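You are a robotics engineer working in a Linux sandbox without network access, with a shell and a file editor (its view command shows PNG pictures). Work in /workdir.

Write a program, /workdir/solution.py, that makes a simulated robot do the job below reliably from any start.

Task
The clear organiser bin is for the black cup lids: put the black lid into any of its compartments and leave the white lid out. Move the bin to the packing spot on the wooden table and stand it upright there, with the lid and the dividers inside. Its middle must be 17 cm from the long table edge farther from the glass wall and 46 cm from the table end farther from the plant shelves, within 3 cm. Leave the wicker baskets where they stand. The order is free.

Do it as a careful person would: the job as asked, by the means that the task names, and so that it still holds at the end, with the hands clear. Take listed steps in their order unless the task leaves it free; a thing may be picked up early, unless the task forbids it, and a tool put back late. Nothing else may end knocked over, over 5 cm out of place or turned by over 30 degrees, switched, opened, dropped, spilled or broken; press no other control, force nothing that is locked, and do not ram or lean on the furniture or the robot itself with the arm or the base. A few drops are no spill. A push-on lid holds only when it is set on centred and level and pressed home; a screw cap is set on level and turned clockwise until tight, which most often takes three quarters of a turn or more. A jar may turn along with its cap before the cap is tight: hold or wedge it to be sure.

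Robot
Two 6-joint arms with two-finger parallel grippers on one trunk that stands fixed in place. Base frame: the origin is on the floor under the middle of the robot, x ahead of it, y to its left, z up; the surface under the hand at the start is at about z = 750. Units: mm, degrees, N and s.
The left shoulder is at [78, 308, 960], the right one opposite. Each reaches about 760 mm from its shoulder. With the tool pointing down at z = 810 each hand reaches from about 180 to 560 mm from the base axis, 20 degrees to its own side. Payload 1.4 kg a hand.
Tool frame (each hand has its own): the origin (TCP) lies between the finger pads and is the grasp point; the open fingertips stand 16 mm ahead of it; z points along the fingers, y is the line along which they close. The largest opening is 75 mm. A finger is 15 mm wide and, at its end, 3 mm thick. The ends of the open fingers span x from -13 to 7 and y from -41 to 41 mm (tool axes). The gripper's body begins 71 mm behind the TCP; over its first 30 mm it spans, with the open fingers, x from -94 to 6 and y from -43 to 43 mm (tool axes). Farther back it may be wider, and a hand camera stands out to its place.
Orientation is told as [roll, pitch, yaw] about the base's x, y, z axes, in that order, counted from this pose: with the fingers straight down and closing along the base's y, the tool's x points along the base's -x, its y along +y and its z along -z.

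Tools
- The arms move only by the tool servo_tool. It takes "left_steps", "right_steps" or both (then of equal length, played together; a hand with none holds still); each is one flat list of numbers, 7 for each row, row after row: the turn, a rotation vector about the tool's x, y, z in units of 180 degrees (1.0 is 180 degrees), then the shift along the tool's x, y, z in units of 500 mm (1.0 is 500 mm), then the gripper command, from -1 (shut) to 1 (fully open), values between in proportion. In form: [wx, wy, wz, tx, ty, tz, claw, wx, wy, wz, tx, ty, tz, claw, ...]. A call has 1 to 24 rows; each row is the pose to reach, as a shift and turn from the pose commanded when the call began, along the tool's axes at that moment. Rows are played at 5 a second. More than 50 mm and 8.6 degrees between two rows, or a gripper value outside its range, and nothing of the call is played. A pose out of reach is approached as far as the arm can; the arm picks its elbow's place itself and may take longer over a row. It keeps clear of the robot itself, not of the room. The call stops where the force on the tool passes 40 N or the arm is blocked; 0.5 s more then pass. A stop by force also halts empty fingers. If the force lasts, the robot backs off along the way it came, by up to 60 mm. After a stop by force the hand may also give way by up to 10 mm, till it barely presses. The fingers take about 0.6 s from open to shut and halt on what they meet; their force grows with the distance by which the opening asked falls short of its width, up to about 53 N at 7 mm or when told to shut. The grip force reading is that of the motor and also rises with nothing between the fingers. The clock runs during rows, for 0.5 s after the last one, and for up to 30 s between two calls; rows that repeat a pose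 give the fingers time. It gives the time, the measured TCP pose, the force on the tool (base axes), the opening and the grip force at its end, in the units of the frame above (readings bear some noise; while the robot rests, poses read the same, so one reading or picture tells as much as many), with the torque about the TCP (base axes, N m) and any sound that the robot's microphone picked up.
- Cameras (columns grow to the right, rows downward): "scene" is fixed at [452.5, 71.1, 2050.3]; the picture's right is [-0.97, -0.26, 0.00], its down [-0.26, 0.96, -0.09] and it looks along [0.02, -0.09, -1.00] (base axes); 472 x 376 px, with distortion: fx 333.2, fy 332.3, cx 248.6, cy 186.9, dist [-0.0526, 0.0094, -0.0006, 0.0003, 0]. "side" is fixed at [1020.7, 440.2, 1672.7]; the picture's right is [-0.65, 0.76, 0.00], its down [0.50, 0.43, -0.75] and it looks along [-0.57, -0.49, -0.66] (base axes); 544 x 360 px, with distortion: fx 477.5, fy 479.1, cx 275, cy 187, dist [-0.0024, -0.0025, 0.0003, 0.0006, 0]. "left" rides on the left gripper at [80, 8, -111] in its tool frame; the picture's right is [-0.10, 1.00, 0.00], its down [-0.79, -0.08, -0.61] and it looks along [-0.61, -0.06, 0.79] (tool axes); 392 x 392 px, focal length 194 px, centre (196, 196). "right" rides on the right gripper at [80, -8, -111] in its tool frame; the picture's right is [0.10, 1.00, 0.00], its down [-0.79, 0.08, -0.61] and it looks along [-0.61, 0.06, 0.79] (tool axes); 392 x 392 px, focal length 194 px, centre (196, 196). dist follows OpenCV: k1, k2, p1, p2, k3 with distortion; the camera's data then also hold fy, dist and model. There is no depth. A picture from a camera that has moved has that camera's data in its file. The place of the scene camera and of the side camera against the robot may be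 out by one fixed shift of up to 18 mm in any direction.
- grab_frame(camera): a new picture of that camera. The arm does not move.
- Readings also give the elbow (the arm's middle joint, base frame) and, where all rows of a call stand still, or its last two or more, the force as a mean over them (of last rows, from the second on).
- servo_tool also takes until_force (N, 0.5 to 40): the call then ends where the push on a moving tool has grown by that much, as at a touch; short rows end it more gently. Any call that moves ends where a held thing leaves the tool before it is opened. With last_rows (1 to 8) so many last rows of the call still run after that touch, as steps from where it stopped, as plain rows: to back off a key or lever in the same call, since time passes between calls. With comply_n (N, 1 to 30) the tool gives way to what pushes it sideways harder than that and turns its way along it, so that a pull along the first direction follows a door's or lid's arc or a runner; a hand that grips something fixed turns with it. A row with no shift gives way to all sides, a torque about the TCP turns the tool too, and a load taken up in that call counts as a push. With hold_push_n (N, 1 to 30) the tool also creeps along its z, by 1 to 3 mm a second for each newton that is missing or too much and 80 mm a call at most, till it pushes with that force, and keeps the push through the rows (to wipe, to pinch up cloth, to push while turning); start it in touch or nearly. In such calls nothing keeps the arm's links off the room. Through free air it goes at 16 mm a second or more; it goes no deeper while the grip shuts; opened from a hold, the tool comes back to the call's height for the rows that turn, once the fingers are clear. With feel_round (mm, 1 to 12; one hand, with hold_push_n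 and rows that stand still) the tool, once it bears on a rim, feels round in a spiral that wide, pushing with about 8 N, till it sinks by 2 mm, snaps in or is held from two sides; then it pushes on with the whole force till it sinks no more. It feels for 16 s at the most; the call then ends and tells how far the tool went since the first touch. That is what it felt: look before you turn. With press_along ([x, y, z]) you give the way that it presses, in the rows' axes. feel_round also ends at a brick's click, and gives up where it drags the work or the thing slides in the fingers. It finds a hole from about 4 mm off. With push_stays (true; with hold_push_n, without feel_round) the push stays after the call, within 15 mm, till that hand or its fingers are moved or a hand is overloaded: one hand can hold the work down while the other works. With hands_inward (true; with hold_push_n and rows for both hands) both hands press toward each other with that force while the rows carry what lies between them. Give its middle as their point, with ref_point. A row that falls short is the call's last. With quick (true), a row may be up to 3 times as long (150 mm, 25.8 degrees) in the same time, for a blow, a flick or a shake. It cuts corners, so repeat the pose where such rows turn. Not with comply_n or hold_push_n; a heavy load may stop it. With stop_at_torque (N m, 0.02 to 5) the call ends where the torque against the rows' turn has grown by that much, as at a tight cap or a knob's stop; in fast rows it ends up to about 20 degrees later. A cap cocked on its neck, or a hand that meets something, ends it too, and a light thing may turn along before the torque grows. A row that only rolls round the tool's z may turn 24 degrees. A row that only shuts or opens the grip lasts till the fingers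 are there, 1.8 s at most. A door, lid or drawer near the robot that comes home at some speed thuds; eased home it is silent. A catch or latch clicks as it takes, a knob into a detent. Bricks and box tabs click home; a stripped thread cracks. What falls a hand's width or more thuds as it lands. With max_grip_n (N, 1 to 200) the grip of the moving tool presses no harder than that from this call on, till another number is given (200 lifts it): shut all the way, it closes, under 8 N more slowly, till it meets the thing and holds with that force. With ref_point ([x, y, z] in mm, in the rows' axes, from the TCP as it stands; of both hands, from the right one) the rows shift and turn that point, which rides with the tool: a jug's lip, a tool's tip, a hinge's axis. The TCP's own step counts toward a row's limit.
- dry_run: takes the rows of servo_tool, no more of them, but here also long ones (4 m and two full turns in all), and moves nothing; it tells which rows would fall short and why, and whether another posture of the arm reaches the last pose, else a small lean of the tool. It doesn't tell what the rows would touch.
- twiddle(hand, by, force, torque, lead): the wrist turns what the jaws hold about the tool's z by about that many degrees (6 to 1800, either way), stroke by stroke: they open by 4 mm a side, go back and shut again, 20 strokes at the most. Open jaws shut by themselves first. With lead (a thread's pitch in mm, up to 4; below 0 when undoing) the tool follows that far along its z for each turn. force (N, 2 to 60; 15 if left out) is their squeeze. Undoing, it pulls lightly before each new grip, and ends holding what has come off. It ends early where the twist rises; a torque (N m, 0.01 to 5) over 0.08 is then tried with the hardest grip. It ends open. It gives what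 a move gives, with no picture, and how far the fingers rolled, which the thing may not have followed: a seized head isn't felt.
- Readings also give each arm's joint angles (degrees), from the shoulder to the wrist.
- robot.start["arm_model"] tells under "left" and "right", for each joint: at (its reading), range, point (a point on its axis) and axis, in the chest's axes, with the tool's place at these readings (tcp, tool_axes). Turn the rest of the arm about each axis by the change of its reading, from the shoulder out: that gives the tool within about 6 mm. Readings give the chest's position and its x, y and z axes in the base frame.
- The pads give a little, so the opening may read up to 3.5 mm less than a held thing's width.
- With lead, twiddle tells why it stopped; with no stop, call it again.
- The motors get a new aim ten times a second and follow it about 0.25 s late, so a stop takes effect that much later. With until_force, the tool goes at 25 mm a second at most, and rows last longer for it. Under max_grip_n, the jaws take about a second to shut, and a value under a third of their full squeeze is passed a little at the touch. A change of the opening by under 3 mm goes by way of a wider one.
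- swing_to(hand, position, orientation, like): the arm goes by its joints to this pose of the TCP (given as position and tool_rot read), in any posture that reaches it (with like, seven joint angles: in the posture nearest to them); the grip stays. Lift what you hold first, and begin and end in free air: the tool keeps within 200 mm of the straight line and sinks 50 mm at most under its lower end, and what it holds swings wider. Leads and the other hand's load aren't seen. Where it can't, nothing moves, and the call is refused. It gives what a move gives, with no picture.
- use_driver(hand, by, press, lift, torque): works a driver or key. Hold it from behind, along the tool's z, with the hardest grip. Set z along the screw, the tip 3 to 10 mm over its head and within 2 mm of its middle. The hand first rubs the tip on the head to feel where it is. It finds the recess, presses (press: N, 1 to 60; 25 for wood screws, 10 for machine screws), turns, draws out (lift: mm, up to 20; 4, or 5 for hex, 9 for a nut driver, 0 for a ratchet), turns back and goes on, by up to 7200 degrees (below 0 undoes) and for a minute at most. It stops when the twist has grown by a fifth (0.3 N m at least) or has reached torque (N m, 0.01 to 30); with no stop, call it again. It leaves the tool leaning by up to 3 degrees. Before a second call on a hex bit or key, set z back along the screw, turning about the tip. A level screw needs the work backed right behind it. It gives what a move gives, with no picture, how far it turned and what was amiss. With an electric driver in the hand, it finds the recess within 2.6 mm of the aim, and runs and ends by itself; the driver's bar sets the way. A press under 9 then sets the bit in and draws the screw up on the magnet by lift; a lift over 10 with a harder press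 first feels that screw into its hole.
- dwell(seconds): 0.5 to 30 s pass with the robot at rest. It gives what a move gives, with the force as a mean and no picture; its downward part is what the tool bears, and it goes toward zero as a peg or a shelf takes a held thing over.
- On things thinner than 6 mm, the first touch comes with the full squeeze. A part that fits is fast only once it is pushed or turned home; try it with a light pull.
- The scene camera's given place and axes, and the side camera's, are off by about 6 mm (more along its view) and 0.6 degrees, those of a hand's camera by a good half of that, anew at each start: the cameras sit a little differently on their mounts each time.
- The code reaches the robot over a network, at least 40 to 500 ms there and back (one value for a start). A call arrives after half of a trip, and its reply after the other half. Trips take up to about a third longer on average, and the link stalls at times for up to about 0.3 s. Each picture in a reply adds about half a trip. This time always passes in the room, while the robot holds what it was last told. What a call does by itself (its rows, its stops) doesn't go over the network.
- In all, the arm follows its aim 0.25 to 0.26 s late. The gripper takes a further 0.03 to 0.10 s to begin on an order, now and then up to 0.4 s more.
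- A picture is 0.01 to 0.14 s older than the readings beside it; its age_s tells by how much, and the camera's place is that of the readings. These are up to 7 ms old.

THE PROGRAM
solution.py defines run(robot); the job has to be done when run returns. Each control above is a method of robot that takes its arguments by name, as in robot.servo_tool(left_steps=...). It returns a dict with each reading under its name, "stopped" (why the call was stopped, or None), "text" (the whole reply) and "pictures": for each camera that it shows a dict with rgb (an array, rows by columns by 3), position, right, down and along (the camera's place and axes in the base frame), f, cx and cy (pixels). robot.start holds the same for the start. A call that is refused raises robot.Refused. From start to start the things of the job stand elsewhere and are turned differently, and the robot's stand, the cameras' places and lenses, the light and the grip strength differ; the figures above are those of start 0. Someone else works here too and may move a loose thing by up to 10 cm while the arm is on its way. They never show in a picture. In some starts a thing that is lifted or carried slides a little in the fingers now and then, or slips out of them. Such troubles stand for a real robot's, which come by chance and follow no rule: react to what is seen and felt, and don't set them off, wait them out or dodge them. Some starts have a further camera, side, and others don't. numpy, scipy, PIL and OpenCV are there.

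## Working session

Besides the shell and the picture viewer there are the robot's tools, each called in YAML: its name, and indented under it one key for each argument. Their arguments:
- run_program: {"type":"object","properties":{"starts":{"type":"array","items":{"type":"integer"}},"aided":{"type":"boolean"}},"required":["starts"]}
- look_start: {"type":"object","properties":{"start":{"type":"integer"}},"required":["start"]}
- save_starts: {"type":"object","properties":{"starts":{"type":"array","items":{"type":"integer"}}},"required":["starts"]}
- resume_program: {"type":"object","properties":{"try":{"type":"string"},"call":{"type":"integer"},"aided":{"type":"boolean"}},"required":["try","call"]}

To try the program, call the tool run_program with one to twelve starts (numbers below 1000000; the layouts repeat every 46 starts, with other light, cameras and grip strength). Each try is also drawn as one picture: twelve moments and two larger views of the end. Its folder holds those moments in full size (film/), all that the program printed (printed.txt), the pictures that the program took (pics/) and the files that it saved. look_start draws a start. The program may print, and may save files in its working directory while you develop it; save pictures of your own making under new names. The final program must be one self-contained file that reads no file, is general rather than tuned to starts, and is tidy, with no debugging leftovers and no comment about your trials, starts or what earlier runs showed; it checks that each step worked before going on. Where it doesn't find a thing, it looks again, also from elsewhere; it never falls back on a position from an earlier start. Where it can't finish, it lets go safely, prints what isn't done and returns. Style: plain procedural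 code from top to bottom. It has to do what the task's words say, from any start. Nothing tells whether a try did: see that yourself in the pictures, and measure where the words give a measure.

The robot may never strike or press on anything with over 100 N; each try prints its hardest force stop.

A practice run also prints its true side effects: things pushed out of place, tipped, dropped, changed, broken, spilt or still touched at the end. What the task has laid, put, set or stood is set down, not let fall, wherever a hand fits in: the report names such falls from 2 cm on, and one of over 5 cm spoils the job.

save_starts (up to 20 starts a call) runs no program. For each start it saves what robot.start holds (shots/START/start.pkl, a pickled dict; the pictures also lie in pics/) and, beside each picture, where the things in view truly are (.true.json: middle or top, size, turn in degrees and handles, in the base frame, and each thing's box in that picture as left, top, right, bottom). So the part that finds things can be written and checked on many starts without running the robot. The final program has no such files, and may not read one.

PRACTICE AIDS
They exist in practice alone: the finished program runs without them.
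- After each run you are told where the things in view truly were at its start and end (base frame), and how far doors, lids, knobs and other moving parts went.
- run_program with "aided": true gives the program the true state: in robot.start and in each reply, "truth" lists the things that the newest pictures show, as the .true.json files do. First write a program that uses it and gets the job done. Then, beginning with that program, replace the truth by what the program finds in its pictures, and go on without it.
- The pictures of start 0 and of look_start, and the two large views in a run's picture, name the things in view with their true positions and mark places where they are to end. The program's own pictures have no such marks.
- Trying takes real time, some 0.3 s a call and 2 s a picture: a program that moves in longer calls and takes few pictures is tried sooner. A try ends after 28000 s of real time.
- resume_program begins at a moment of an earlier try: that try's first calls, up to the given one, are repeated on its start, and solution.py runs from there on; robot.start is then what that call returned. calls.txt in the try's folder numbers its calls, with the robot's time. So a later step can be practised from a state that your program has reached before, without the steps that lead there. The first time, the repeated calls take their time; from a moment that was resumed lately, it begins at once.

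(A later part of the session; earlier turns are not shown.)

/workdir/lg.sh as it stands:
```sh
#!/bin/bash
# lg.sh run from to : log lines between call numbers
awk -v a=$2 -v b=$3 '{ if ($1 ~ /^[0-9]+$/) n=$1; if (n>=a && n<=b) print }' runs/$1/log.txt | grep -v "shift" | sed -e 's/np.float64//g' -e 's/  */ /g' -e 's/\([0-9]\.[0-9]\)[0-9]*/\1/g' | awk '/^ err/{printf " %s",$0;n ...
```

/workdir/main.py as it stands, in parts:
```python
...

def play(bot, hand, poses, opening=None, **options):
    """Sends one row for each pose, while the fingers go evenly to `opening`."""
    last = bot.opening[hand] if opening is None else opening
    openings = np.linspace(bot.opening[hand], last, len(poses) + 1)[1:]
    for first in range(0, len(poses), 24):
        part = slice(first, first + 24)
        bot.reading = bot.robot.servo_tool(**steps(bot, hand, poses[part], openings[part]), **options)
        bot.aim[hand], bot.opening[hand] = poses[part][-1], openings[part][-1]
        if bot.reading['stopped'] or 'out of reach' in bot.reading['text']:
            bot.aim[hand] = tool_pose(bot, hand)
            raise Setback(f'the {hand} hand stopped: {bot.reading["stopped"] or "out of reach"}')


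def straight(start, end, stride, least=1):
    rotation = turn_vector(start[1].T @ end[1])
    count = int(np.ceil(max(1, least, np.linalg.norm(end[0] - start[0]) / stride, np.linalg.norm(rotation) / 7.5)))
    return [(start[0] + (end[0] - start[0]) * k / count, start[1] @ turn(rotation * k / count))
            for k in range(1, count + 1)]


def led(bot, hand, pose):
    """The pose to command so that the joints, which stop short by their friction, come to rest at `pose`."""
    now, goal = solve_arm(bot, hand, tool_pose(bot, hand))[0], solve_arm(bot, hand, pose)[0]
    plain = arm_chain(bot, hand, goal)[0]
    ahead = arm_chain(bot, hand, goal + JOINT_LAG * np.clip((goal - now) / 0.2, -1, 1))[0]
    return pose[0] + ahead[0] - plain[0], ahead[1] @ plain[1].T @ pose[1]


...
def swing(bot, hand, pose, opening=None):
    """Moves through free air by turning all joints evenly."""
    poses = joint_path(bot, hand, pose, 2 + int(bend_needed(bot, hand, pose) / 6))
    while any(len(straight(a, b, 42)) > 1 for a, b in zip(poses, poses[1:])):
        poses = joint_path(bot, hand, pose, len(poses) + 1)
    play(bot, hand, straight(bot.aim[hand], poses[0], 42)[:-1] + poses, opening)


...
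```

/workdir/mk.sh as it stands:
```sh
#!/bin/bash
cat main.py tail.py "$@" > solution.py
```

```bash
cd /workdir && sed -n 560,775p main.py
```

```text
    profile = [(radius, LID_HEIGHT - z if upside_down else z) for radius, z in LID_PROFILE]
    return np.array([np.c_[radius * np.cos(angles), radius * np.sin(angles), z + 0 * angles] for radius, z in profile])


def lid_silhouette(picture, place, rings):
    """Pixels round the lid with their outward normals."""
    pixels = project(picture, to_base(place, rings))
    normals = across(np.roll(pixels[1], -1, 0) - np.roll(pixels[1], 1, 0))
    normals *= np.sign(np.sum(normals * (pixels[1] - pixels[1].mean(0))))
    return pixels[np.sum(pixels * normals, -1).argmax(0), np.arange(len(normals))], normals


def lid_shade(picture, warmth=0, floor=0):
    """A picture in which the black lid is dark, with its small glints removed.

    `warmth` sets wood and wicker off from the lid's grey reflections, and `floor` evens out what is dark.
    """
    red, _, blue = np.float32(picture['rgb']).transpose(2, 0, 1)
    image = cv2.morphologyEx(red + warmth * np.maximum(red - blue, 0), cv2.MORPH_OPEN, np.ones((3, 3)))
    return shade(dict(picture, rgb=image[..., None] + floor), 0)


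def fit_lid(picture, guess, reach, spread, upside_down):
    """The lid's place within about `reach` of `guess`, or None. `spread` is the doubt in x, y, z and tilt."""
    rings = lid_rings(upside_down)
    place, matched, in_view = fit_outline(
        lambda values: lid_silhouette(picture, values, rings), brightening(lid_shade(picture, 2, 50)), guess,
        [*spread, spread[-1], 0.01], (12, 8, 5, 3, 2, 2) if reach else (6, 4, 3, 2, 2), 0.07, level_shifts(reach, 12))
    return place if matched.sum() > max(16, 0.55 * in_view.sum()) else None


def find_lid(picture, table, heights, least):
    """The place on the table where a ring of the lid's size is darkest against what is round it, or None.

    The lid's flat top may mirror a lamp, so only its rim counts. A full match scores 1; it must pass `least`.
    """
    image, step = lid_shade(picture), 4
    grid = np.stack(np.meshgrid(np.arange(-60, 860, step), np.arange(-60, 1420, step), [0], indexing='ij'), -1)[:, :, 0]
    best, lid = least, None
    for z in heights:
        points = to_base(np.r_[table[:2], z, table[3:]], grid)
        view, score = sample(image, project(picture, points + [0, 0, LID_HEIGHT / 3])), 0
        for angle in range(0, 360, 15):
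            shifts = np.int32(np.round(np.outer([39, 44, 54, 59], yawed(angle)[0, :2]) / step))
            views = [np.roll(view, shift, (0, 1)) for shift in shifts]
            score = score + np.tanh(np.nan_to_num(np.minimum(*views[2:]) - np.minimum(*views[:2])) / 0.3) / 24
        score = np.where(grid[..., 0] > 0, cv2.blur(score, (3, 3)), 0)
        if score.max() > best:
            best, lid = score.max(), np.r_[points.reshape(-1, 3)[score.argmax()], 0, 0, table[5]]
    return lid


def find_cover_edge(picture, lid):
    """How far the lid's middle lies behind the near edge of the basket's cover, and that edge's yaw; or None.

    The edge juts out a little over the basket's white lining, the first whitish line in front of the lid.
    """
    whiteness = shade(picture, 2) - 0.7 * shade(picture, 0)
    depths, yaws = np.arange(-20.0, 200), lid[5] + np.arange(-12, 13)
    grid = np.stack(np.meshgrid(-depths, np.arange(-110, 201, 5), [-COVER_THICKNESS], indexing='ij'), -1)[:, :, 0]
    beside_lid = np.linalg.norm(grid, axis=2) > LID_RADIUS + 12
    scores = []
    for yaw in yaws:
        view = np.where(beside_lid, sample(whiteness, project(picture, to_base(np.r_[lid[:5], yaw], grid))), np.nan)
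        score = np.clip(np.nan_to_num(view[4:] - view[:-4]), -0.4, 0.4).sum(1)
        scores.append(np.convolve(score, [0.25, 0.5, 0.25], 'same'))
    scores = np.array(scores)
    clear = np.flatnonzero(scores.max(0) > 2.4)
    if len(clear) == 0:
        return None
    nearest = scores[:, :clear[0] + 22]
    row, column = np.unravel_index(nearest.argmax(), nearest.shape)
    return depths[2 + column] + 3, yaws[row]


# ---------------------------------------------------------------- the table and the bin

def survey(bot):
    """Clears the view and gives the place of the table's near right corner."""
    for hand in SIDES:
        rise(bot, hand)
    bot.table_yaw, near = find_near_edge(look(bot, 'scene'))
    for hand in SIDES:
        park(bot, hand)
    picture = look(bot, 'scene')
    middle = np.r_[yawed(bot.table_yaw) @ [near + 350, -200, TABLE_Z], 0, 0, bot.table_yaw]
    box = find_bin(picture, middle, 450, 24, (10, 0.3))
    if box is None:
        box = look_for_bin(bot, middle)
    else:
        correction = np.array([0, 0, TABLE_Z - box[2]])
        bot.camera_shift['scene'] += correction
        picture['position'] += correction
        box[:3] += correction
    yaw, near = find_near_edge(picture)
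    end = find_right_end(picture, yaw, near)
    if end is None:
        end = right_end_from_hand(bot, box, yaw, near)
    return np.r_[yawed(yaw) @ [near, end, TABLE_Z], 0, 0, yaw]


def look_for_bin(bot, around):
    """Looks over the table with the right hand for a bin that the scene camera does not show."""
    for aside in (0, -250, 250):
        box = find_bin(look_towards(bot, 'right', to_base(around, [0, aside, 0])), around, 450, 32, (12, 3))
        if box is not None:
            return np.r_[box[:2], TABLE_Z, 0, 0, box[5]]
    raise Setback('the bin is nowhere in view')


def right_end_from_hand(bot, box, yaw, near):
    """Looks at the table's end together with the bin, whose known place corrects that of the hand's camera."""
    for aside in (200, 300, 100):
        picture = look_towards(bot, 'right', to_base(box, [0, -aside, 0]))
        seen = refit_bin(picture, box, 0.6)
        if seen is not None:
            correction = axes_of(box) @ axes_of(seen).T
            end = find_right_end(dict(picture, position=to_base(box, to_local(seen, picture['position'])),
                                      **{name: correction @ picture[name] for name in VIEW_AXES}), yaw, near)
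            if end is not None:
                return end
    raise Setback('the end of the table is not in view')


def wall_grasp(box, pitch, roll):
    return pose_at(box, [-122, 0, 66], 0, pitch, roll)


def choose_wall_grasp(bot, places, rolls):
    """The steepest pitch, and the best of the rolls, with which the right arm has room at the bin in these places."""
    def margin(way):
        poses = [backed(wall_grasp(place, *way), distance) for place in places for distance in (0, 70)]
        return min(solve_arm(bot, 'right', pose)[1] for pose in poses)

    ways = [max(product([pitch], rolls), key=margin) for pitch in (85, 78, 70, 62)]
    return max(ways, key=lambda way: min(margin(way), 12))


def clear_of_robot(spot, shift):
    """The spot, turned as far as needed to keep the bin clear of the robot's plate, which may overhang the table."""
    spot = spot.copy()
    corners = np.array([(-124, 172, 0), (-120, 184, 0), (-112, 190, 0)])
    while abs(spot[5]) > 2 and to_base(spot, corners * [1, np.sign(spot[5]), 1])[:, 0].min() + shift < PLATE_FRONT + 15:
        spot[5] -= np.sign(spot[5])
    return spot


def slide_bin(bot, box, spot):
    """Pinches the bin's low wall with the right hand and slides the bin to the spot."""
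    roll = choose_wall_grasp(bot, [box, clear_of_robot(spot, 0)], [90, -90])[1]
    views = [raised(wall_grasp(box, view_pitch, roll), 170) for view_pitch in (75, 65, 55, 45)]
    swing(bot, 'right', first_reachable(bot, 'right', views, 'the bin'), 44)
    seen = follow_bin(bot, 'right', box, 70)
    pitch = choose_wall_grasp(bot, [seen, clear_of_robot(spot, 0)], [roll])[0]
    move(bot, 'right', backed(wall_grasp(seen, pitch, roll), 70))
    seen = follow_bin(bot, 'right', seen, 25)
    spot = clear_of_robot(spot, seen[0] - box[0])
    move(bot, 'right', wall_grasp(seen, pitch, roll), 15)
    bot.holds_bin = True
    if not 1 < set_fingers(bot, 'right', 0) < 12:
        raise Setback("the fingers missed the bin's wall")
    for stroke in range(4):
        now = find_bin(look(bot, 'scene'), box, 130, 12)
        if now is None and stroke > 0:
            break
        box = box if now is None else now
        if np.linalg.norm(box[:2] - spot[:2]) < 5:
            break
        position, axes = bot.aim['right'] if stroke else tool_pose(bot, 'right')
        rotation = yawed(0 if stroke else spot[5] - box[5])
        goal = np.r_[spot[:2], 0] + rotation @ (position - np.r_[box[:2], 0]), rotation @ axes
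        if not reachable(bot, 'right', [goal], 0.5):
            raise Setback('the right hand cannot follow the bin to its spot')
        play(bot, 'right', straight(bot.aim['right'], goal, 15))
        if bot.reading['right_opening'] < 1:
            raise Setback('the bin slipped out of the fingers')
        box = spot
    let_go_of_bin(bot)


def let_go_of_bin(bot):
    bot.holds_bin = False
    play(bot, 'right', straight(bot.aim['right'], tool_pose(bot, 'right'), 10))
    set_fingers(bot, 'right', 40)
    move(bot, 'right', backed(tool_pose(bot, 'right'), 60), 20)


# ---------------------------------------------------------------- the lid

def look_for_lid(bot, table, box):
    """Looks into the bin and over the table with the left hand for a lid that the scene camera does not show."""
    for point in (box[:3], *to_base(table, [(300, along, 0) for along in (700, 950, 1200)])):
        lid = find_lid(look_towards(bot, 'left', point), table, [TABLE_Z, TABLE_Z + COVER_HEIGHT], 0.7)
        if lid is not None:
            return lid
    raise Setback('the black lid is nowhere in view')


def inspect_lid(bot, table, lid):
    """Looks at the lid from above with the left hand.

    Gives its place, turned as the cover's edge in front of it, and how far its middle lies behind that edge.
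    A lid that has slipped from the fingers may lie upside down; taken as upright, it seems to hover over the cover.
    """
    views = [backed(pose_at(lid, [0, 0, 0], azimuth, pitch, 90), distance)
             for pitch, distance in ((60, 160), (50, 170), (70, 150), (40, 180)) for azimuth in (0, 20, 40)]
    swing(bot, 'left', first_reachable(bot, 'left', views, 'a view of the lid'), FULL_OPENING)
    picture = look(bot, 'left')
    lid = find_lid(picture, table, TABLE_Z + np.arange(-30, 136, 15), 0.75)
    if lid is not None:
        lid = fit_lid(picture, lid, 12, (20, 20, 20, 3), False)
    bot.upside_down = lid is not None and bot.lid_source is not None and lid[2] > bot.lid_source[2] + 7
    if bot.upside_down:
        lid = fit_lid(picture, lid - [0, 0, 12, 0, 0, 0], 12, (20, 20, 20, 3), True)
    if lid is None:
        raise Setback('the left hand does not see the black lid')
```

```bash
cd /workdir && for s in 556 557; do echo == $s; grep -n "Setback" runs/061_start$s/log.txt; done; ./lg.sh 061_start557 50 140
```

```text
== 556
70:Setback: the lid is not where it was
144:Setback: row 1 steps farther than a row can; nothing moved
== 557
115:Setback: row 1 steps farther than a row can; nothing moved

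 50 reach a view of the lid [546.3 166.7 985.5] pitch 64 az 6
 51 80s swing left 5 p [550.8, 169.3, 981.7] F [10.3, -5.6, 2.1] open 75.2 0.0 q [ 24 37 61 59 103 -66]   err [ 4.5 2.6 -3.8] [ 0.2 -0.1 0.2]
 52 find_lid [612. 182.8 825. 0. 0. -0.8]
 52 fit_lid [609.1 181.8 833. 0.6 2.3 -0.8]
 52 find_cover_edge ((18.0), (3.1))
 53 choose_grip namespace(azimuth=0, pitch=20, inset=(25.0))
 54 84s swing left 12 p [539.9, 176.5, 926.0] F [4.7, -2.8, -1.7] open 75.2 0.1 q [ 28 24 124 -32 119 -77]   err [ 1.2 0.1 -6. ] [0.1 1. 0.1]
 55 fit_lid [624.2 176.3 827.8 1.8 4.1 3.2]
 56 87s move left 4 p [554.3, 170.0, 873.8] F [-4.2, 2.6, 2.0] open 75.2 0.1 q [ 28 35 121 -38 119 -78]   err [-0.8 0.1 -0.1] [0. 0.1 0.1]
 57 fit_lid [626.7 175.5 829.6 1.1 3.6 3.2]
 58 89s move left 5 p [587.4, 172.1, 865.2] F [-2.3, 0.8, 2.6] open 75.2 0.1 q [ 26 41 114 -38 117 -79]   err [-0.2 0.5 1.2] [-0. -0.1 0.1]
 59 fit_lid [625.9 176.2 831.7 0.3 3.5 3.2]
 60 90s move left 4 p [600.6, 173.6, 862.8] F [-4.8, 2.7, 0.2] open 75.1 0.2 q [ 25 43 110 -37 116 -79]   err [0.1 0.1 1.7] [ 0.1 -0.2 0.1]
 61 94s pinch_lid left 10 p [599.5, 172.5, 866.2] F [-0.2, 0.6, -2.0] open 28.0 0.1 q [ 25 42 110 -36 115 -78] 
 62 96s set_fingers left 4 p [602.5, 172.2, 872.2] F [0.1, -1.3, -0.5] open 17.7 30.1 q [ 25 42 110 -37 115 -79] 
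 64 98s deepen_grip left 10 p [642.3, 176.8, 887.4] F [10.7, -3.7, -0.8] open 17.6 28.8 q [ 19 67 26 62 100 -71] 
 65 100s set_fingers left 4 p [646.3, 175.4, 899.1] F [6.3, -2.9, 0.5] open 24.5 0.2 q [ 19 68 23 64 100 -71] 
 66 101s move left 4 p [650.9, 173.5, 889.2] F [4.0, -1.4, -0.5] open 24.5 0.0 q [ 19 71 19 64 100 -71]   err [ 0.2 -1. -2.4] [-0. 0.2 0. ]
 67 103s set_fingers left 4 p [666.5, 169.9, 913.4] F [2.3, -1.3, 4.1] open 16.5 30.5 q [ 19 70 18 61 100 -71] 
Setback: row 1 steps farther than a row can; nothing moved
 68 reach a place above the things [ 666.5 169.9 1020. ] pitch 38 az -3
 69 106s move left 6 p [665.1, 169.0, 1031.4] F [-11.2, 4.8, -4.2] open 11.0 26.6 q [ 19 40 60 28 102 -72]   err [-1.4 -0.9 11.4] [-1. -1.8 0. ]
 70 reach a way over the bin's rim [ 665.7 168.7 1020. ] pitch 12 az -3
 71 108s swing left 7 p [664.3, 170.1, 1003.1] F [-1.2, 1.3, -3.1] open 9.1 29.1 q [ 20 36 95 -25 107 -86]   err [ -1.4 1.4 -16.9] [ 0.4 2.3 -0. ]
 72 reach a way over the bin's rim [ 664.8 175.7 1065. ] pitch 12 az 0
 73 109s swing left 3 p [666.0, 177.3, 1057.8] F [-0.3, 0.1, -2.2] open 9.1 28.9 q [ 21 32 88 -17 110 -86]   err [ 1.2 1.6 -7.2] [ 0.3 0.4 -0.4]
 74 reach a way over the bin's rim [ 663.5 182.7 1045. ] pitch 12 az 4
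 75 110s swing left 2 p [663.1, 183.2, 1057.2] F [-4.9, 2.2, 0.6] open 9.1 28.7 q [ 21 32 89 -19 114 -85]   err [-0.4 0.5 12.2] [-0.3 -0.8 -0.4]
 76 112s swing left 6 p [669.7, 182.5, 1012.7] F [-12.1, 3.9, -3.0] open 9.1 28.4 q [ 20 41 66 20 109 -78]   err [-2.1 -0.6 4.3] [ 0.1 -0.5 -0.3]
 TRUE black [674.0, 171.0, 988.0] yaw -88.0 tilt 73 [941.0, 1035.0]
 TRUE large basket lid [702.0, 250.0, 849.0] yaw -89.0 tilt 0 [845.0, 853.0]
 77 fit_bin [ 459.8 -264.2 750.5 -0.1 -0.1 1.1]
 78 choose_compartment (128, -20)
 79 reach a way over the bin's rim [ 671.8 183.1 1020. ] pitch 12 az 4
 80 118s swing left 6 p [673.7, 184.2, 1012.5] F [8.6, -3.0, -0.9] open 9.1 28.6 q [ 20 38 89 -23 114 -84]   err [ 1.9 1.1 -7.5] [-0.1 0.9 0.1]
 81 reach a way over the bin's rim [ 568.7 -7.3 1065. ] pitch 12 az -7
 82 120s swing left 7 p [569.6, -6.6, 1053.8] F [-0.4, 0.8, -4.6] open 8.6 26.3 q [ 44 33 88 -14 125 -81]   err [ 0.9 0.7 -11.2] [ 0.9 0.9 -0.1]
 83 reach a way over the bin's rim [ 411.1 -141.5 1045. ] pitch 12 az -19
 84 122s swing left 7 p [410.8, -142.5, 1052.2] F [-0.6, 1.5, 1.2] open 5.8 27.6 q [ 67 31 91 -15 136 -77]   err [-0.3 -1. 7.2] [-0.8 -0.1 -0.2]
 85 124s swing left 4 p [421.5, -144.9, 1054.9] F [-0.7, 2.3, -2.0] open 5.8 27.3 q [ 65 34 74 14 132 -67]   err [-1.3 0.6 4.7] [-0.1 -0.4 0.1]
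 TRUE black [419.0, -168.0, 1026.0] yaw -112.0 tilt 73 [976.0, 1076.0]
 86 fit_bin [ 456.6 -232. 735. 1.8 2.6 2.6]
 87 choose_compartment (128, -20)
 88 131s move left 5 p [428.5, -122.7, 979.2] F [-2.1, 2.2, 2.3] open 5.7 27.4 q [ 63 35 86 5 130 -66]   err [ 1. -0.2 4.1] [-0.1 0. 0. ]
 TRUE black [425.0, -144.0, 949.0] yaw -110.0 tilt 77 [900.0, 999.0]
 89 fit_bin [ 458.5 -232.9 734.3 1.8 2.5 2.6]
 90 138s move left 5 p [420.9, -120.9, 874.9] F [-0.7, -0.3, 0.6] open 4.6 29.0 q [ 64 46 96 -15 131 -66]   err [-4.5 -0.5 -4.6] [ 0.9 -0.5 -0.1]
 91 140s move left 3 p [425.1, -120.7, 850.8] F [-1.3, -0.4, 1.6] open 4.6 29.3 q [ 64 49 97 -22 131 -67]   err [-1.5 -0.4 1.2] [-0.1 0.1 -0.1]
 92 141s move left 4 p [424.5, -120.2, 833.2] F [-0.8, -0.5, 1.7] open 4.6 29.1 q [ 64 52 97 -25 131 -67]   err [-1.2 -0.6 3.6] [ 0. 0.2 -0.1]
 93 142s set_fingers left 4 p [425.1, -121.1, 833.2] F [0.0, -0.1, 1.1] open 29.7 0.1 q [ 64 52 97 -26 131 -67] 
 94 146s lay_lid_down left 14 p [362.3, -101.6, 831.7] F [-3.9, 7.5, 0.9] open 29.8 0.0 q [ 63 47 79 34 110 -48] 
 95 148s move left 4 p [354.7, -96.4, 837.4] F [-0.2, 4.0, -1.2] open 29.7 0.1 q [ 64 45 80 36 110 -48]   err [ 2.8 0.2 -2.2] [-0.2 -0.4 -0.1]
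 96 149s move left 4 p [343.5, -95.3, 896.5] F [-0.2, 0.3, -3.8] open 29.8 0.1 q [ 65 41 73 48 110 -46]   err [-1.9 -0.5 -6.5] [0.5 0.4 0.1]
 97 reach a place above the things [ 343.5 -95.3 1000. ] pitch 63 az -15
 98 151s move left 5 p [344.5, -95.1, 1003.0] F [-2.6, 7.9, -1.9] open 29.8 0.1 q [ 64 41 48 72 110 -46]   err [1. 0.2 3. ] [-0.4 -0.3 -0.1]
 99 156s swing left 24 p [265.4, 565.6, 1020.7] F [5.1, 4.8, 3.0] open 67.8 0.1 q [-49 10 84 70 94 -8] 
100 158s swing left 5 p [141.8, 590.9, 1019.2] F [0.2, 1.2, 0.1] open 75.0 0.2 q [-74 3 92 70 90 0]   err [ 0.1 2.1 -0.8] [0.1 0.1 0. ]
101 swing_to left [ 0.1 2.1 -0.8]
 TRUE black [400.0, -139.0, 763.0] yaw -94.0 tilt 180 [754.0, 773.0]
 TRUE clear organiser bin [455.0, -256.0, 838.0] yaw -89.0 tilt 0 [750.0, 926.0]
 102 fit_bin [ 467.2 -267.7 750.4 -0.1 -0. -0.2]
 102 find_lid [ 415.2 -154.4 750. 0. 0. -0.8]
Done: the bin stands on its spot with the black lid in it.
```

```bash
cd /workdir && ./lg.sh 061_start556 60 140; cat runs/061_start557/printed.txt; ls runs/061_start557 runs/061_start557/film
```

```text
 60 fit_lid [570.1 262.6 841. 2.5 4.3 1.2]
 61 117s move left 2 p [600.4, 263.4, 866.9] F [6.7, -1.2, 0.3] open 0.0 41.3 q [ 11 40 86 23 99 -81]   err [ 6.4 -0.7 5.4] [ 0. -1.5 0.1]
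 TRUE black [560.0, 258.0, 863.0] yaw -89.0 tilt 0 [853.0, 872.0]
 62 fit_lid [562.9 261.7 840.2 2.6 4.5 1.2]
 63 119s move left 4 p [608.9, 263.6, 861.4] F [-5.4, 0.6, -0.1] open 0.0 41.7 q [ 11 43 82 26 98 -81]   err [ 0.2 -0. 2.5] [-0. -0.4 -0.2]
 64 121s move left 5 p [607.9, 261.5, 899.9] F [-0.3, 1.1, -2.5] open 0.0 41.6 q [ 11 41 75 35 98 -81]   err [-1.4 0. -4. ] [ 0.1 0.7 -0. ]
 65 reach a view of the lid [494. 253.5 984.4] pitch 64 az 7
 66 123s swing left 5 p [497.0, 253.4, 980.6] F [2.4, 0.0, -0.9] open 75.2 0.0 q [ 15 17 91 48 99 -77]   err [ 3. -0.1 -3.8] [-0.2 -0.3 -0.3]
 67 find_lid [556.8 270.1 825. 0. 0. -0.8]
 67 fit_lid [555.1 270.4 830.2 1.4 2.1 -0.8]
 67 find_cover_edge ((19.0), (1.1))
 68 choose_grip namespace(azimuth=0, pitch=20, inset=(26.0))
 69 128s swing left 11 p [483.9, 267.3, 927.3] F [2.8, -0.7, 1.0] open 75.2 0.1 q [ 16 9 147 -43 106 -84]   err [ 0.5 0.4 -2.1] [-0.3 0.6 -0.2]
 70 fit_lid [571.7 268.4 819.1 2.9 5.4 1.2]
 71 130s move left 4 p [500.9, 263.2, 866.8] F [-1.7, 1.0, 3.3] open 75.2 0.0 q [ 17 25 144 -52 107 -85]   err [-1.7 -0.4 -0.4] [ 0.1 0.2 -0. ]
 72 fit_lid [573. 265.2 824. 2.4 5.2 1.2]
 73 133s move left 5 p [533.2, 261.6, 860.4] F [-1.8, -0.5, 4.2] open 75.2 0.1 q [ 15 31 136 -51 106 -85]   err [-0.6 -0.3 0.5] [ 0. -0.2 -0.1]
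 74 fit_lid [573.2 264.6 826.5 2.1 5.3 1.2]
 75 134s move left 4 p [547.9, 261.8, 860.2] F [-3.7, 0.4, 2.0] open 75.2 0.1 q [ 15 33 133 -49 105 -85]   err [ 0.2 -0.1 3.2] [-0. -0.3 0.1]
 76 138s pinch_lid left 10 p [548.0, 260.8, 865.3] F [-1.2, 0.5, -2.4] open 27.8 0.0 q [ 15 31 132 -47 105 -85] 
 77 140s set_fingers left 4 p [550.7, 260.1, 868.6] F [-0.4, -0.2, -0.3] open 18.3 31.6 q [ 15 31 132 -47 105 -85] 
 79 143s deepen_grip left 10 p [604.6, 257.4, 917.7] F [-7.9, 0.9, 2.4] open 18.1 29.8 q [ 11 40 72 40 98 -80] 
 80 145s set_fingers left 4 p [602.2, 259.3, 904.4] F [-2.6, -0.1, 0.8] open 24.6 3.5 q [ 11 41 72 41 97 -80] 
 81 146s move left 4 p [605.8, 259.0, 902.3] F [-2.8, 0.4, 3.3] open 24.3 0.8 q [ 11 42 72 40 97 -80]   err [ 5.7 -0.8 16.3] [ 0.1 -2.6 0.2]
 82 148s set_fingers left 4 p [613.7, 258.4, 906.0] F [-4.3, 1.1, 2.7] open 16.9 25.7 q [ 11 42 71 38 98 -80] 
Setback: row 1 steps farther than a row can; nothing moved
 83 reach a place above the things [ 613.7 258.4 1020. ] pitch 60 az 5
 84 151s move left 6 p [614.6, 258.3, 1012.7] F [-1.4, 0.2, -1.7] open 16.3 28.7 q [ 11 46 40 66 97 -80]   err [ 0.9 -0.1 -7.3] [-0. 0.8 -0.1]
 85 reach a way over the bin's rim [ 613.8 258.4 1020. ] pitch 12 az 5
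 86 154s swing left 14 p [616.1, 258.9, 1015.1] F [6.7, -0.9, -0.6] open 16.1 28.1 q [ 14 23 112 -32 108 -86]   err [ 2.3 0.5 -4.9] [-0.1 0.8 0. ]
 87 reach a way over the bin's rim [ 615.7 258.3 1065. ] pitch 12 az 3
 88 156s swing left 3 p [615.8, 257.3, 1056.2] F [-0.7, 0.6, -4.1] open 16.1 28.6 q [ 14 19 109 -24 106 -86]   err [ 0.1 -1. -8.8] [-0.1 0.5 0.3]
 89 reach a way over the bin's rim [ 575.6 267.1 1045. ] pitch 12 az 2
 90 158s swing left 4 p [576.9, 266.0, 1040.9] F [6.4, -3.2, 0.4] open 16.1 28.5 q [ 13 12 121 -30 105 -86]   err [ 1.3 -1.1 -4.1] [-0.3 0.5 0.2]
 91 160s swing left 5 p [576.8, 268.1, 983.8] F [1.3, -2.7, 1.4] open 16.1 28.0 q [ 12 17 105 6 101 -83]   err [0.2 1. 2.4] [ 0.2 -0.2 -0.1]
 TRUE black [586.0, 262.0, 986.0] yaw -89.0 tilt 37 [950.0, 1022.0]
 92 fit_bin [ 387.7 -160.1 751.8 -0. 0.1 -1.4]
 93 choose_compartment (128, -20)
 94 reach a place above the things [ 576.8 268.1 1020. ] pitch 38 az 2
 95 165s move left 2 p [577.1, 268.3, 1016.9] F [-1.0, -0.6, -3.5] open 16.0 28.1 q [ 12 16 99 14 101 -83]   err [ 0.3 0.2 -3.1] [0.1 0.4 0. ]
 96 reach a way over the bin's rim [ 576.9 268.1 1020. ] pitch 12 az 2
 97 167s swing left 6 p [579.2, 266.9, 1018.4] F [3.9, -0.7, 1.7] open 16.0 29.0 q [ 13 15 124 -36 105 -86]   err [ 2.3 -1.2 -1.6] [-0.3 0.5 -0.1]
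 98 reach a way over the bin's rim [ 467.7 81.8 1065. ] pitch 12 az -9
 99 169s swing left 7 p [469.1, 82.5, 1060.6] F [0.8, -0.8, -3.8] open 16.0 27.8 q [ 44 4 126 -25 124 -82]   err [ 1.4 0.7 -4.4] [ 0.3 0. -0.2]
 100 reach a way over the bin's rim [ 308.4 -21.6 1045. ] pitch 12 az -21
101 172s swing left 7 p [309.1, -23.6, 1042.2] F [2.4, -6.1, -0.5] open 16.0 28.2 q [ 75 1 132 -23 142 -74]   err [ 0.7 -2. -2.8] [-0.4 0.1 -0.2]
102 174s swing left 5 p [307.3, -20.3, 1023.4] F [-1.3, 6.1, -2.6] open 16.0 27.4 q [ 71 3 112 23 128 -55]   err [-1.1 1.3 0.1] [-0.1 -0.3 -0.1]
 TRUE black [303.0, -45.0, 1015.0] yaw -111.0 tilt 38 [976.0, 1054.0]
 103 fit_bin [ 416.1 -114.6 732.4 4.5 1.5 0.5]
 104 choose_compartment (128, -20)
105 182s move left 5 p [337.2, 4.5, 953.0] F [-0.2, -0.9, 1.7] open 16.0 27.5 q [ 65 8 122 11 126 -59]   err [-0.3 0.2 2. ] [-0.2 -0.2 0. ]
 TRUE black [336.0, -18.0, 943.0] yaw -109.0 tilt 40 [905.0, 981.0]
 106 fit_bin [ 413.7 -120.1 730.1 4.6 2. 0.6]
107 190s move left 5 p [332.9, 5.4, 855.7] F [0.2, -1.0, 4.2] open 16.0 28.3 q [ 66 21 132 -12 126 -59]   err [-0.4 -0.5 0.9] [-0.1 -0.2 -0.1]
108 191s move left 5 p [347.8, 2.5, 836.9] F [-2.9, 6.0, 0.2] open 16.0 27.7 q [ 61 26 119 7 116 -56]   err [-0.1 0.5 1. ] [ 0.2 -0.2 0.1]
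109 193s move left 5 p [348.1, 2.0, 818.5] F [-0.7, 0.0, 2.1] open 16.0 27.4 q [ 61 29 120 3 116 -56]   err [ 0.9 -1.6 2.6] [-0.2 -0.2 0.1]
110 195s set_fingers left 4 p [348.1, 2.1, 818.4] F [0.8, -0.4, 2.5] open 29.8 0.0 q [ 61 29 120 3 116 -56] 
111 198s lay_lid_down left 14 p [322.4, 11.7, 823.1] F [1.8, 0.5, -2.3] open 29.6 0.1 q [ 61 27 116 19 110 -52] 
112 200s move left 4 p [311.2, 15.9, 839.6] F [2.8, -4.1, -3.1] open 29.8 0.2 q [ 62 23 117 23 110 -52]   err [ 0.1 1.2 -1.4] [ 0.3 0. -0.2]
113 202s move left 4 p [303.8, 15.9, 903.2] F [3.0, -5.0, -1.0] open 29.8 0.2 q [ 63 16 110 37 110 -50]   err [-0.7 -0.2 -1.2] [ 0.4 0.3 -0.1]
 114 reach a place above the things [ 303.8 15.9 1000. ] pitch 64 az -12
115 204s move left 4 p [305.8, 15.4, 996.6] F [0.1, 1.5, -2.1] open 29.8 0.0 q [ 63 12 92 58 110 -51]   err [ 2. -0.5 -3.4] [0.3 0.2 0. ]
116 209s swing left 24 p [189.3, 572.9, 1011.8] F [-0.9, -2.6, -4.4] open 71.8 0.1 q [-63 3 94 68 92 -4] 
117 210s swing left 2 p [139.6, 587.7, 1019.6] F [0.7, -1.0, -0.9] open 75.0 0.1 q [-74 2 93 70 90 0]   err [-2. -1.1 -0.4] [ 0.4 0.3 -0.3]
118 swing_to left [-1.6 -0.4 -0.7]
 TRUE black [337.0, -23.0, 763.0] yaw -108.0 tilt 0 [754.0, 773.0]
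 119 fit_bin [ 387.4 -160. 751.9 -0. 0.1 -1.4]
 119 find_lid [328.4 -26.6 750. 0. 0. -0.8]
Done: the bin stands on its spot with the black lid in it.

Setback: row 1 steps farther than a row can; nothing moved
Done: the bin stands on its spot with the black lid in it.
runs/061_start557:
calls.txt
film
film.png
g005_scene.pkl
g010_scene.pkl
g011_scene.pkl
g014_right.pkl
g016_right.pkl
g019_scene.pkl
g022_scene.pkl
g025_scene.pkl
g033_scene.pkl
g036_left.pkl
g039_left.pkl
g041_left.pkl
g043_left.pkl
g045_left.pkl
g047_left.pkl
g052_left.pkl
g055_left.pkl
g057_left.pkl
g059_left.pkl
g077_scene.pkl
g086_left.pkl
g089_left.pkl
g102_scene.pkl
log.txt
pics
printed.txt
solution.py

runs/061_start557/film:
00_0s.png
01_12s.png
02_24s.png
03_39s.png
04_49s.png
05_56s.png
06_77s.png
07_90s.png
08_108s.png
09_129s.png
10_146s.png
11_159s.png
```

View /workdir/runs/061_start557/film.png

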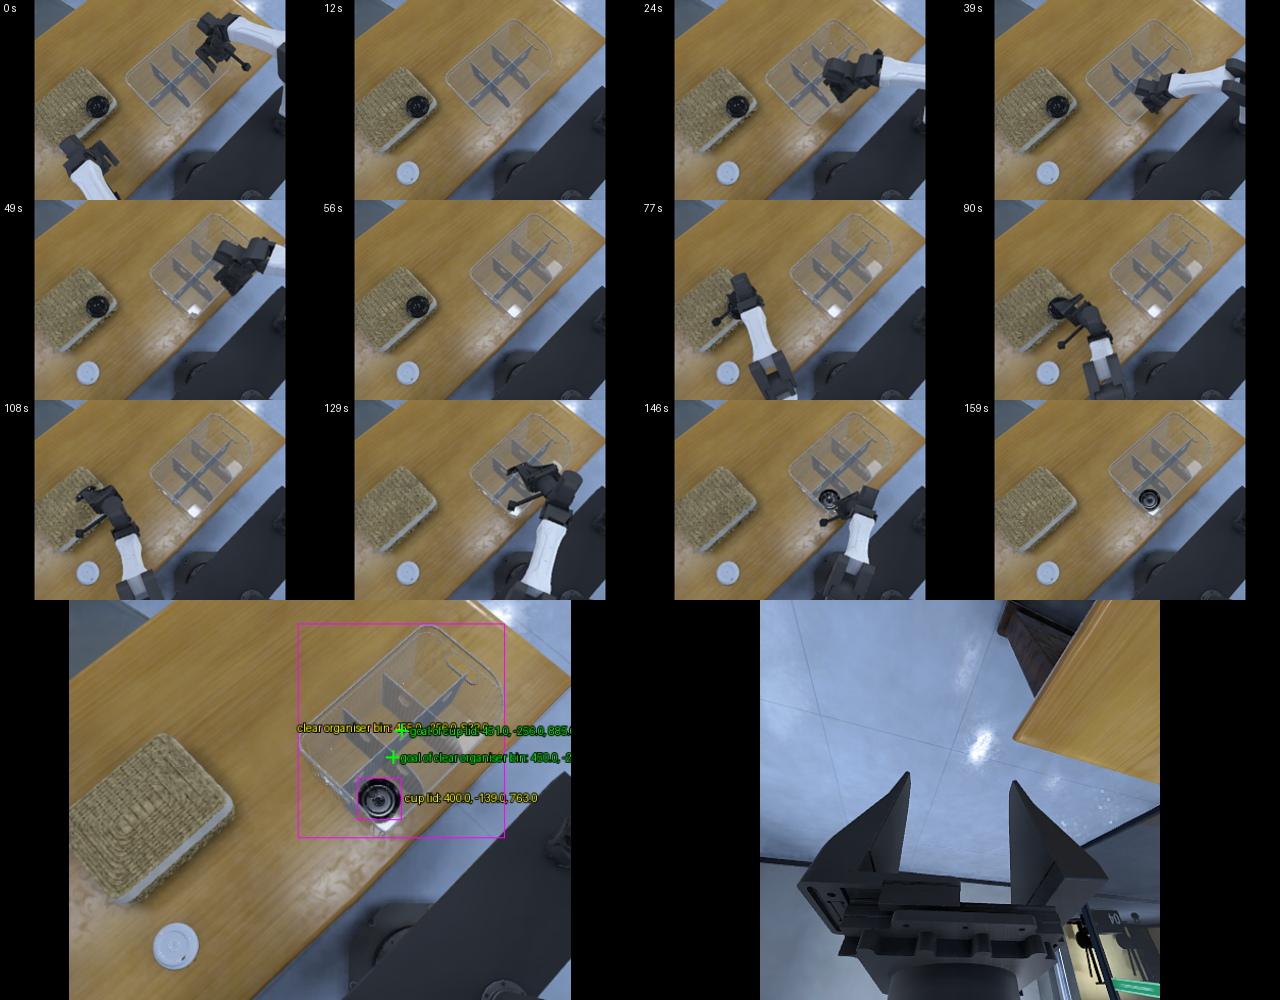

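```bash
cd /workdir && cp main.py main_v9.py && python - <<'E'
s=open('main.py').read()
a='''    """Sends one row for each pose, while the fingers go evenly to `opening`."""
    last ='''
b='''    """Sends rows that lead to the first pose and on through the others, while the fingers go evenly to `opening`."""
    poses = straight(bot.aim[hand], poses[0], 42)[:-1] + poses
    last ='''
assert a in s; s=s.replace(a,b)
a="    play(bot, hand, straight(bot.aim[hand], poses[0], 42)[:-1] + poses, opening)\n"
b="    play(bot, hand, poses, opening)\n"
assert a in s; s=s.replace(a,b)
# keep straight() above its first user
i=s.index('def straight('); j=s.index('def led(')
blk=s[i:j]; s=s[:i]+s[j:]
k=s.index('def play('); s=s[:k]+blk+s[k:]
open('main.py','w').write(s)
E
awk 'length>120' main.py; ./mk.sh; python -c "import solution" ; rm -f log.txt; ./lg.sh 061_start558 75 140 | cut -c1-170 | tail -40
```

```text
 99 160s set_fingers left 4 p [195.9, 561.4, 912.6] F [1.2, -0.1, -1.0] open 17.9 26.6 q [-36 -13 171 -41 126 -67] 
101 163s deepen_grip left 10 p [200.1, 600.9, 944.1] F [-0.9, -2.5, 0.2] open 17.8 25.5 q [-54 -11 132 25 99 -66] 
102 164s set_fingers left 4 p [200.4, 599.6, 942.4] F [-0.3, -1.4, -0.3] open 23.6 0.0 q [-54 -11 132 26 98 -66] 
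103 166s move left 4 p [202.2, 603.1, 929.3] F [0.7, -1.8, 1.0] open 23.6 0.1 q [-54 -8 132 24 98 -67]   err [ 0.4 0.2 -0.6] [0. 0.2 0.1]
104 168s set_fingers left 4 p [203.4, 607.4, 932.3] F [0.5, -0.5, 1.1] open 15.7 26.7 q [-54 -8 132 23 98 -67] 
105 170s deepen_grip left 10 p [200.0, 576.9, 911.9] F [-0.4, -0.2, 4.7] open 15.3 27.7 q [-39 -7 170 -48 123 -69] 
106 172s move left 5 p [199.2, 576.1, 940.7] F [0.3, 1.8, -3.4] open 16.3 0.1 q [-39 -19 166 -33 124 -68]   err [-0.8 -0.8 -1.2] [0. 0. 0.]
 107 choose_compartment (128, -20)
 108 reach a place above the things [ 199.2 576.1 1020. ] pitch 20 az 75
109 174s move left 4 p [198.0, 576.9, 1018.9] F [1.0, -1.4, -2.9] open 15.8 26.8 q [-40 -34 153 -5 124 -68]   err [-1.2 0.8 -1.1] [ 0.2 -0.1 0.3]
 110 reach a way over the bin's rim [ 199.3 576.1 1020. ] pitch 12 az 75
111 175s swing left 3 p [200.6, 577.5, 1022.8] F [-3.0, 0.9, 4.1] open 15.8 27.0 q [-38 -33 161 -24 126 -80]   err [1.3 1.4 2.8] [ 0. -0.7 -0.1]
 112 reach a way over the bin's rim [ 331. 379.6 1065. ] pitch 12 az 46
113 178s swing left 11 p [329.3, 379.7, 1061.7] F [-1.7, 1.6, -2.0] open 15.8 27.3 q [ 20 -30 147 1 153 -65]   err [-1.7 0.1 -3.3] [ 0.2 0.6 -0.1]
 114 reach a way over the bin's rim [ 277.1 174.9 1045. ] pitch 12 az 22
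115 181s swing left 10 p [276.5, 176.2, 1043.5] F [0.1, -1.5, -0.1] open 15.8 27.1 q [ 70 -2 122 69 167 9]   err [-0.6 1.3 -1.5] [-0.7 0.5 0.4]
116 182s swing left 5 p [279.1, 172.0, 1020.0] F [-0.9, 2.3, -3.4] open 15.7 27.3 q [ 64 -8 119 62 144 -9]   err [ 2. -2.9 -1.8] [ 0.5 -0.4 -0.8]
 TRUE black [313.0, 169.0, 1007.0] yaw -91.0 tilt 41 [964.0, 1050.0]
 117 fit_bin [419. 108.1 756.5 -8.6 -0.9 44.8]
 118 choose_compartment (128, -20)
119 191s move left 4 p [262.1, 177.2, 954.5] F [0.9, -3.2, 1.0] open 14.8 26.1 q [ 65 -9 133 48 141 -1]   err [-0.1 -0.3 0.4] [ 0.3 -0.1 -0. ]
 TRUE black [293.0, 180.0, 937.0] yaw -84.0 tilt 50 [883.0, 990.0]
 120 fit_bin [419.1 106.2 760.1 -8.5 -0.9 43.9]
121 198s move left 5 p [270.5, 166.3, 868.5] F [-0.6, 0.4, 3.4] open 14.8 25.8 q [ 64 5 143 23 141 -2]   err [1.6 0. 0.3] [-0. -0.3 0.3]
122 199s move left 3 p [282.0, 169.3, 845.9] F [-0.1, -3.2, -1.1] open 14.8 26.4 q [ 56 4 144 16 129 -12]   err [ 0.5 0.8 -0.2] [-0.2 -0.3 0.1]
123 201s move left 5 p [281.6, 165.8, 826.1] F [-0.9, 0.6, 2.5] open 14.8 25.9 q [ 57 9 145 11 129 -12]   err [-0.2 0.3 -0.2] [0. 0. 0.1]
124 202s set_fingers left 4 p [281.2, 166.1, 825.0] F [0.0, 1.7, 1.0] open 29.7 0.0 q [ 57 9 145 11 129 -12] 
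125 206s lay_lid_down left 14 p [256.2, 155.3, 831.8] F [1.5, -0.1, -2.0] open 29.4 0.1 q [ 56 3 143 21 117 -10] 
126 208s move left 5 p [243.5, 153.0, 847.5] F [1.0, -0.8, -2.3] open 29.7 0.0 q [ 59 0 141 28 117 -8]   err [ 1.2 1.8 -0.5] [ 0.4 -0.5 0.2]
127 209s move left 4 p [235.3, 151.4, 909.1] F [0.1, 4.4, -2.2] open 29.7 0.0 q [ 60 -8 132 45 116 -6]   err [ 0.1 1.3 -2.1] [ 0.2 0. -0. ]
 128 reach a place above the things [ 235.3 151.4 1000. ] pitch 62 az 9
129 211s move left 4 p [233.6, 152.9, 998.1] F [1.6, 0.3, -3.4] open 29.7 0.1 q [ 60 -12 115 67 116 -6]   err [-1.7 1.5 -1.9] [ 0.3 0.3 -0.1]
130 217s swing left 24 p [100.9, 577.9, 1013.4] F [-0.9, -2.4, -2.2] open 64.9 0.1 q [-78 -1 98 70 97 -2] 
131 219s swing left 7 p [-87.0, 560.8, 1021.5] F [0.4, 4.1, 1.5] open 73.6 0.1 q [-119 2 92 71 90 0]   err [1.8 0.3 1.5] [-0.1 0.2 -0.2]
132 swing_to left [-0.2 0.9 1.7]
 TRUE black [297.0, 163.0, 796.0] yaw -85.0 tilt 51 [744.0, 848.0]
 133 fit_bin [428.4 127.6 749. -0. 0. 42. ]
 133 find_lid [291.9 149.6 750. 0. 0. 45. ]
Done: the bin stands on its spot with the black lid in it.
```

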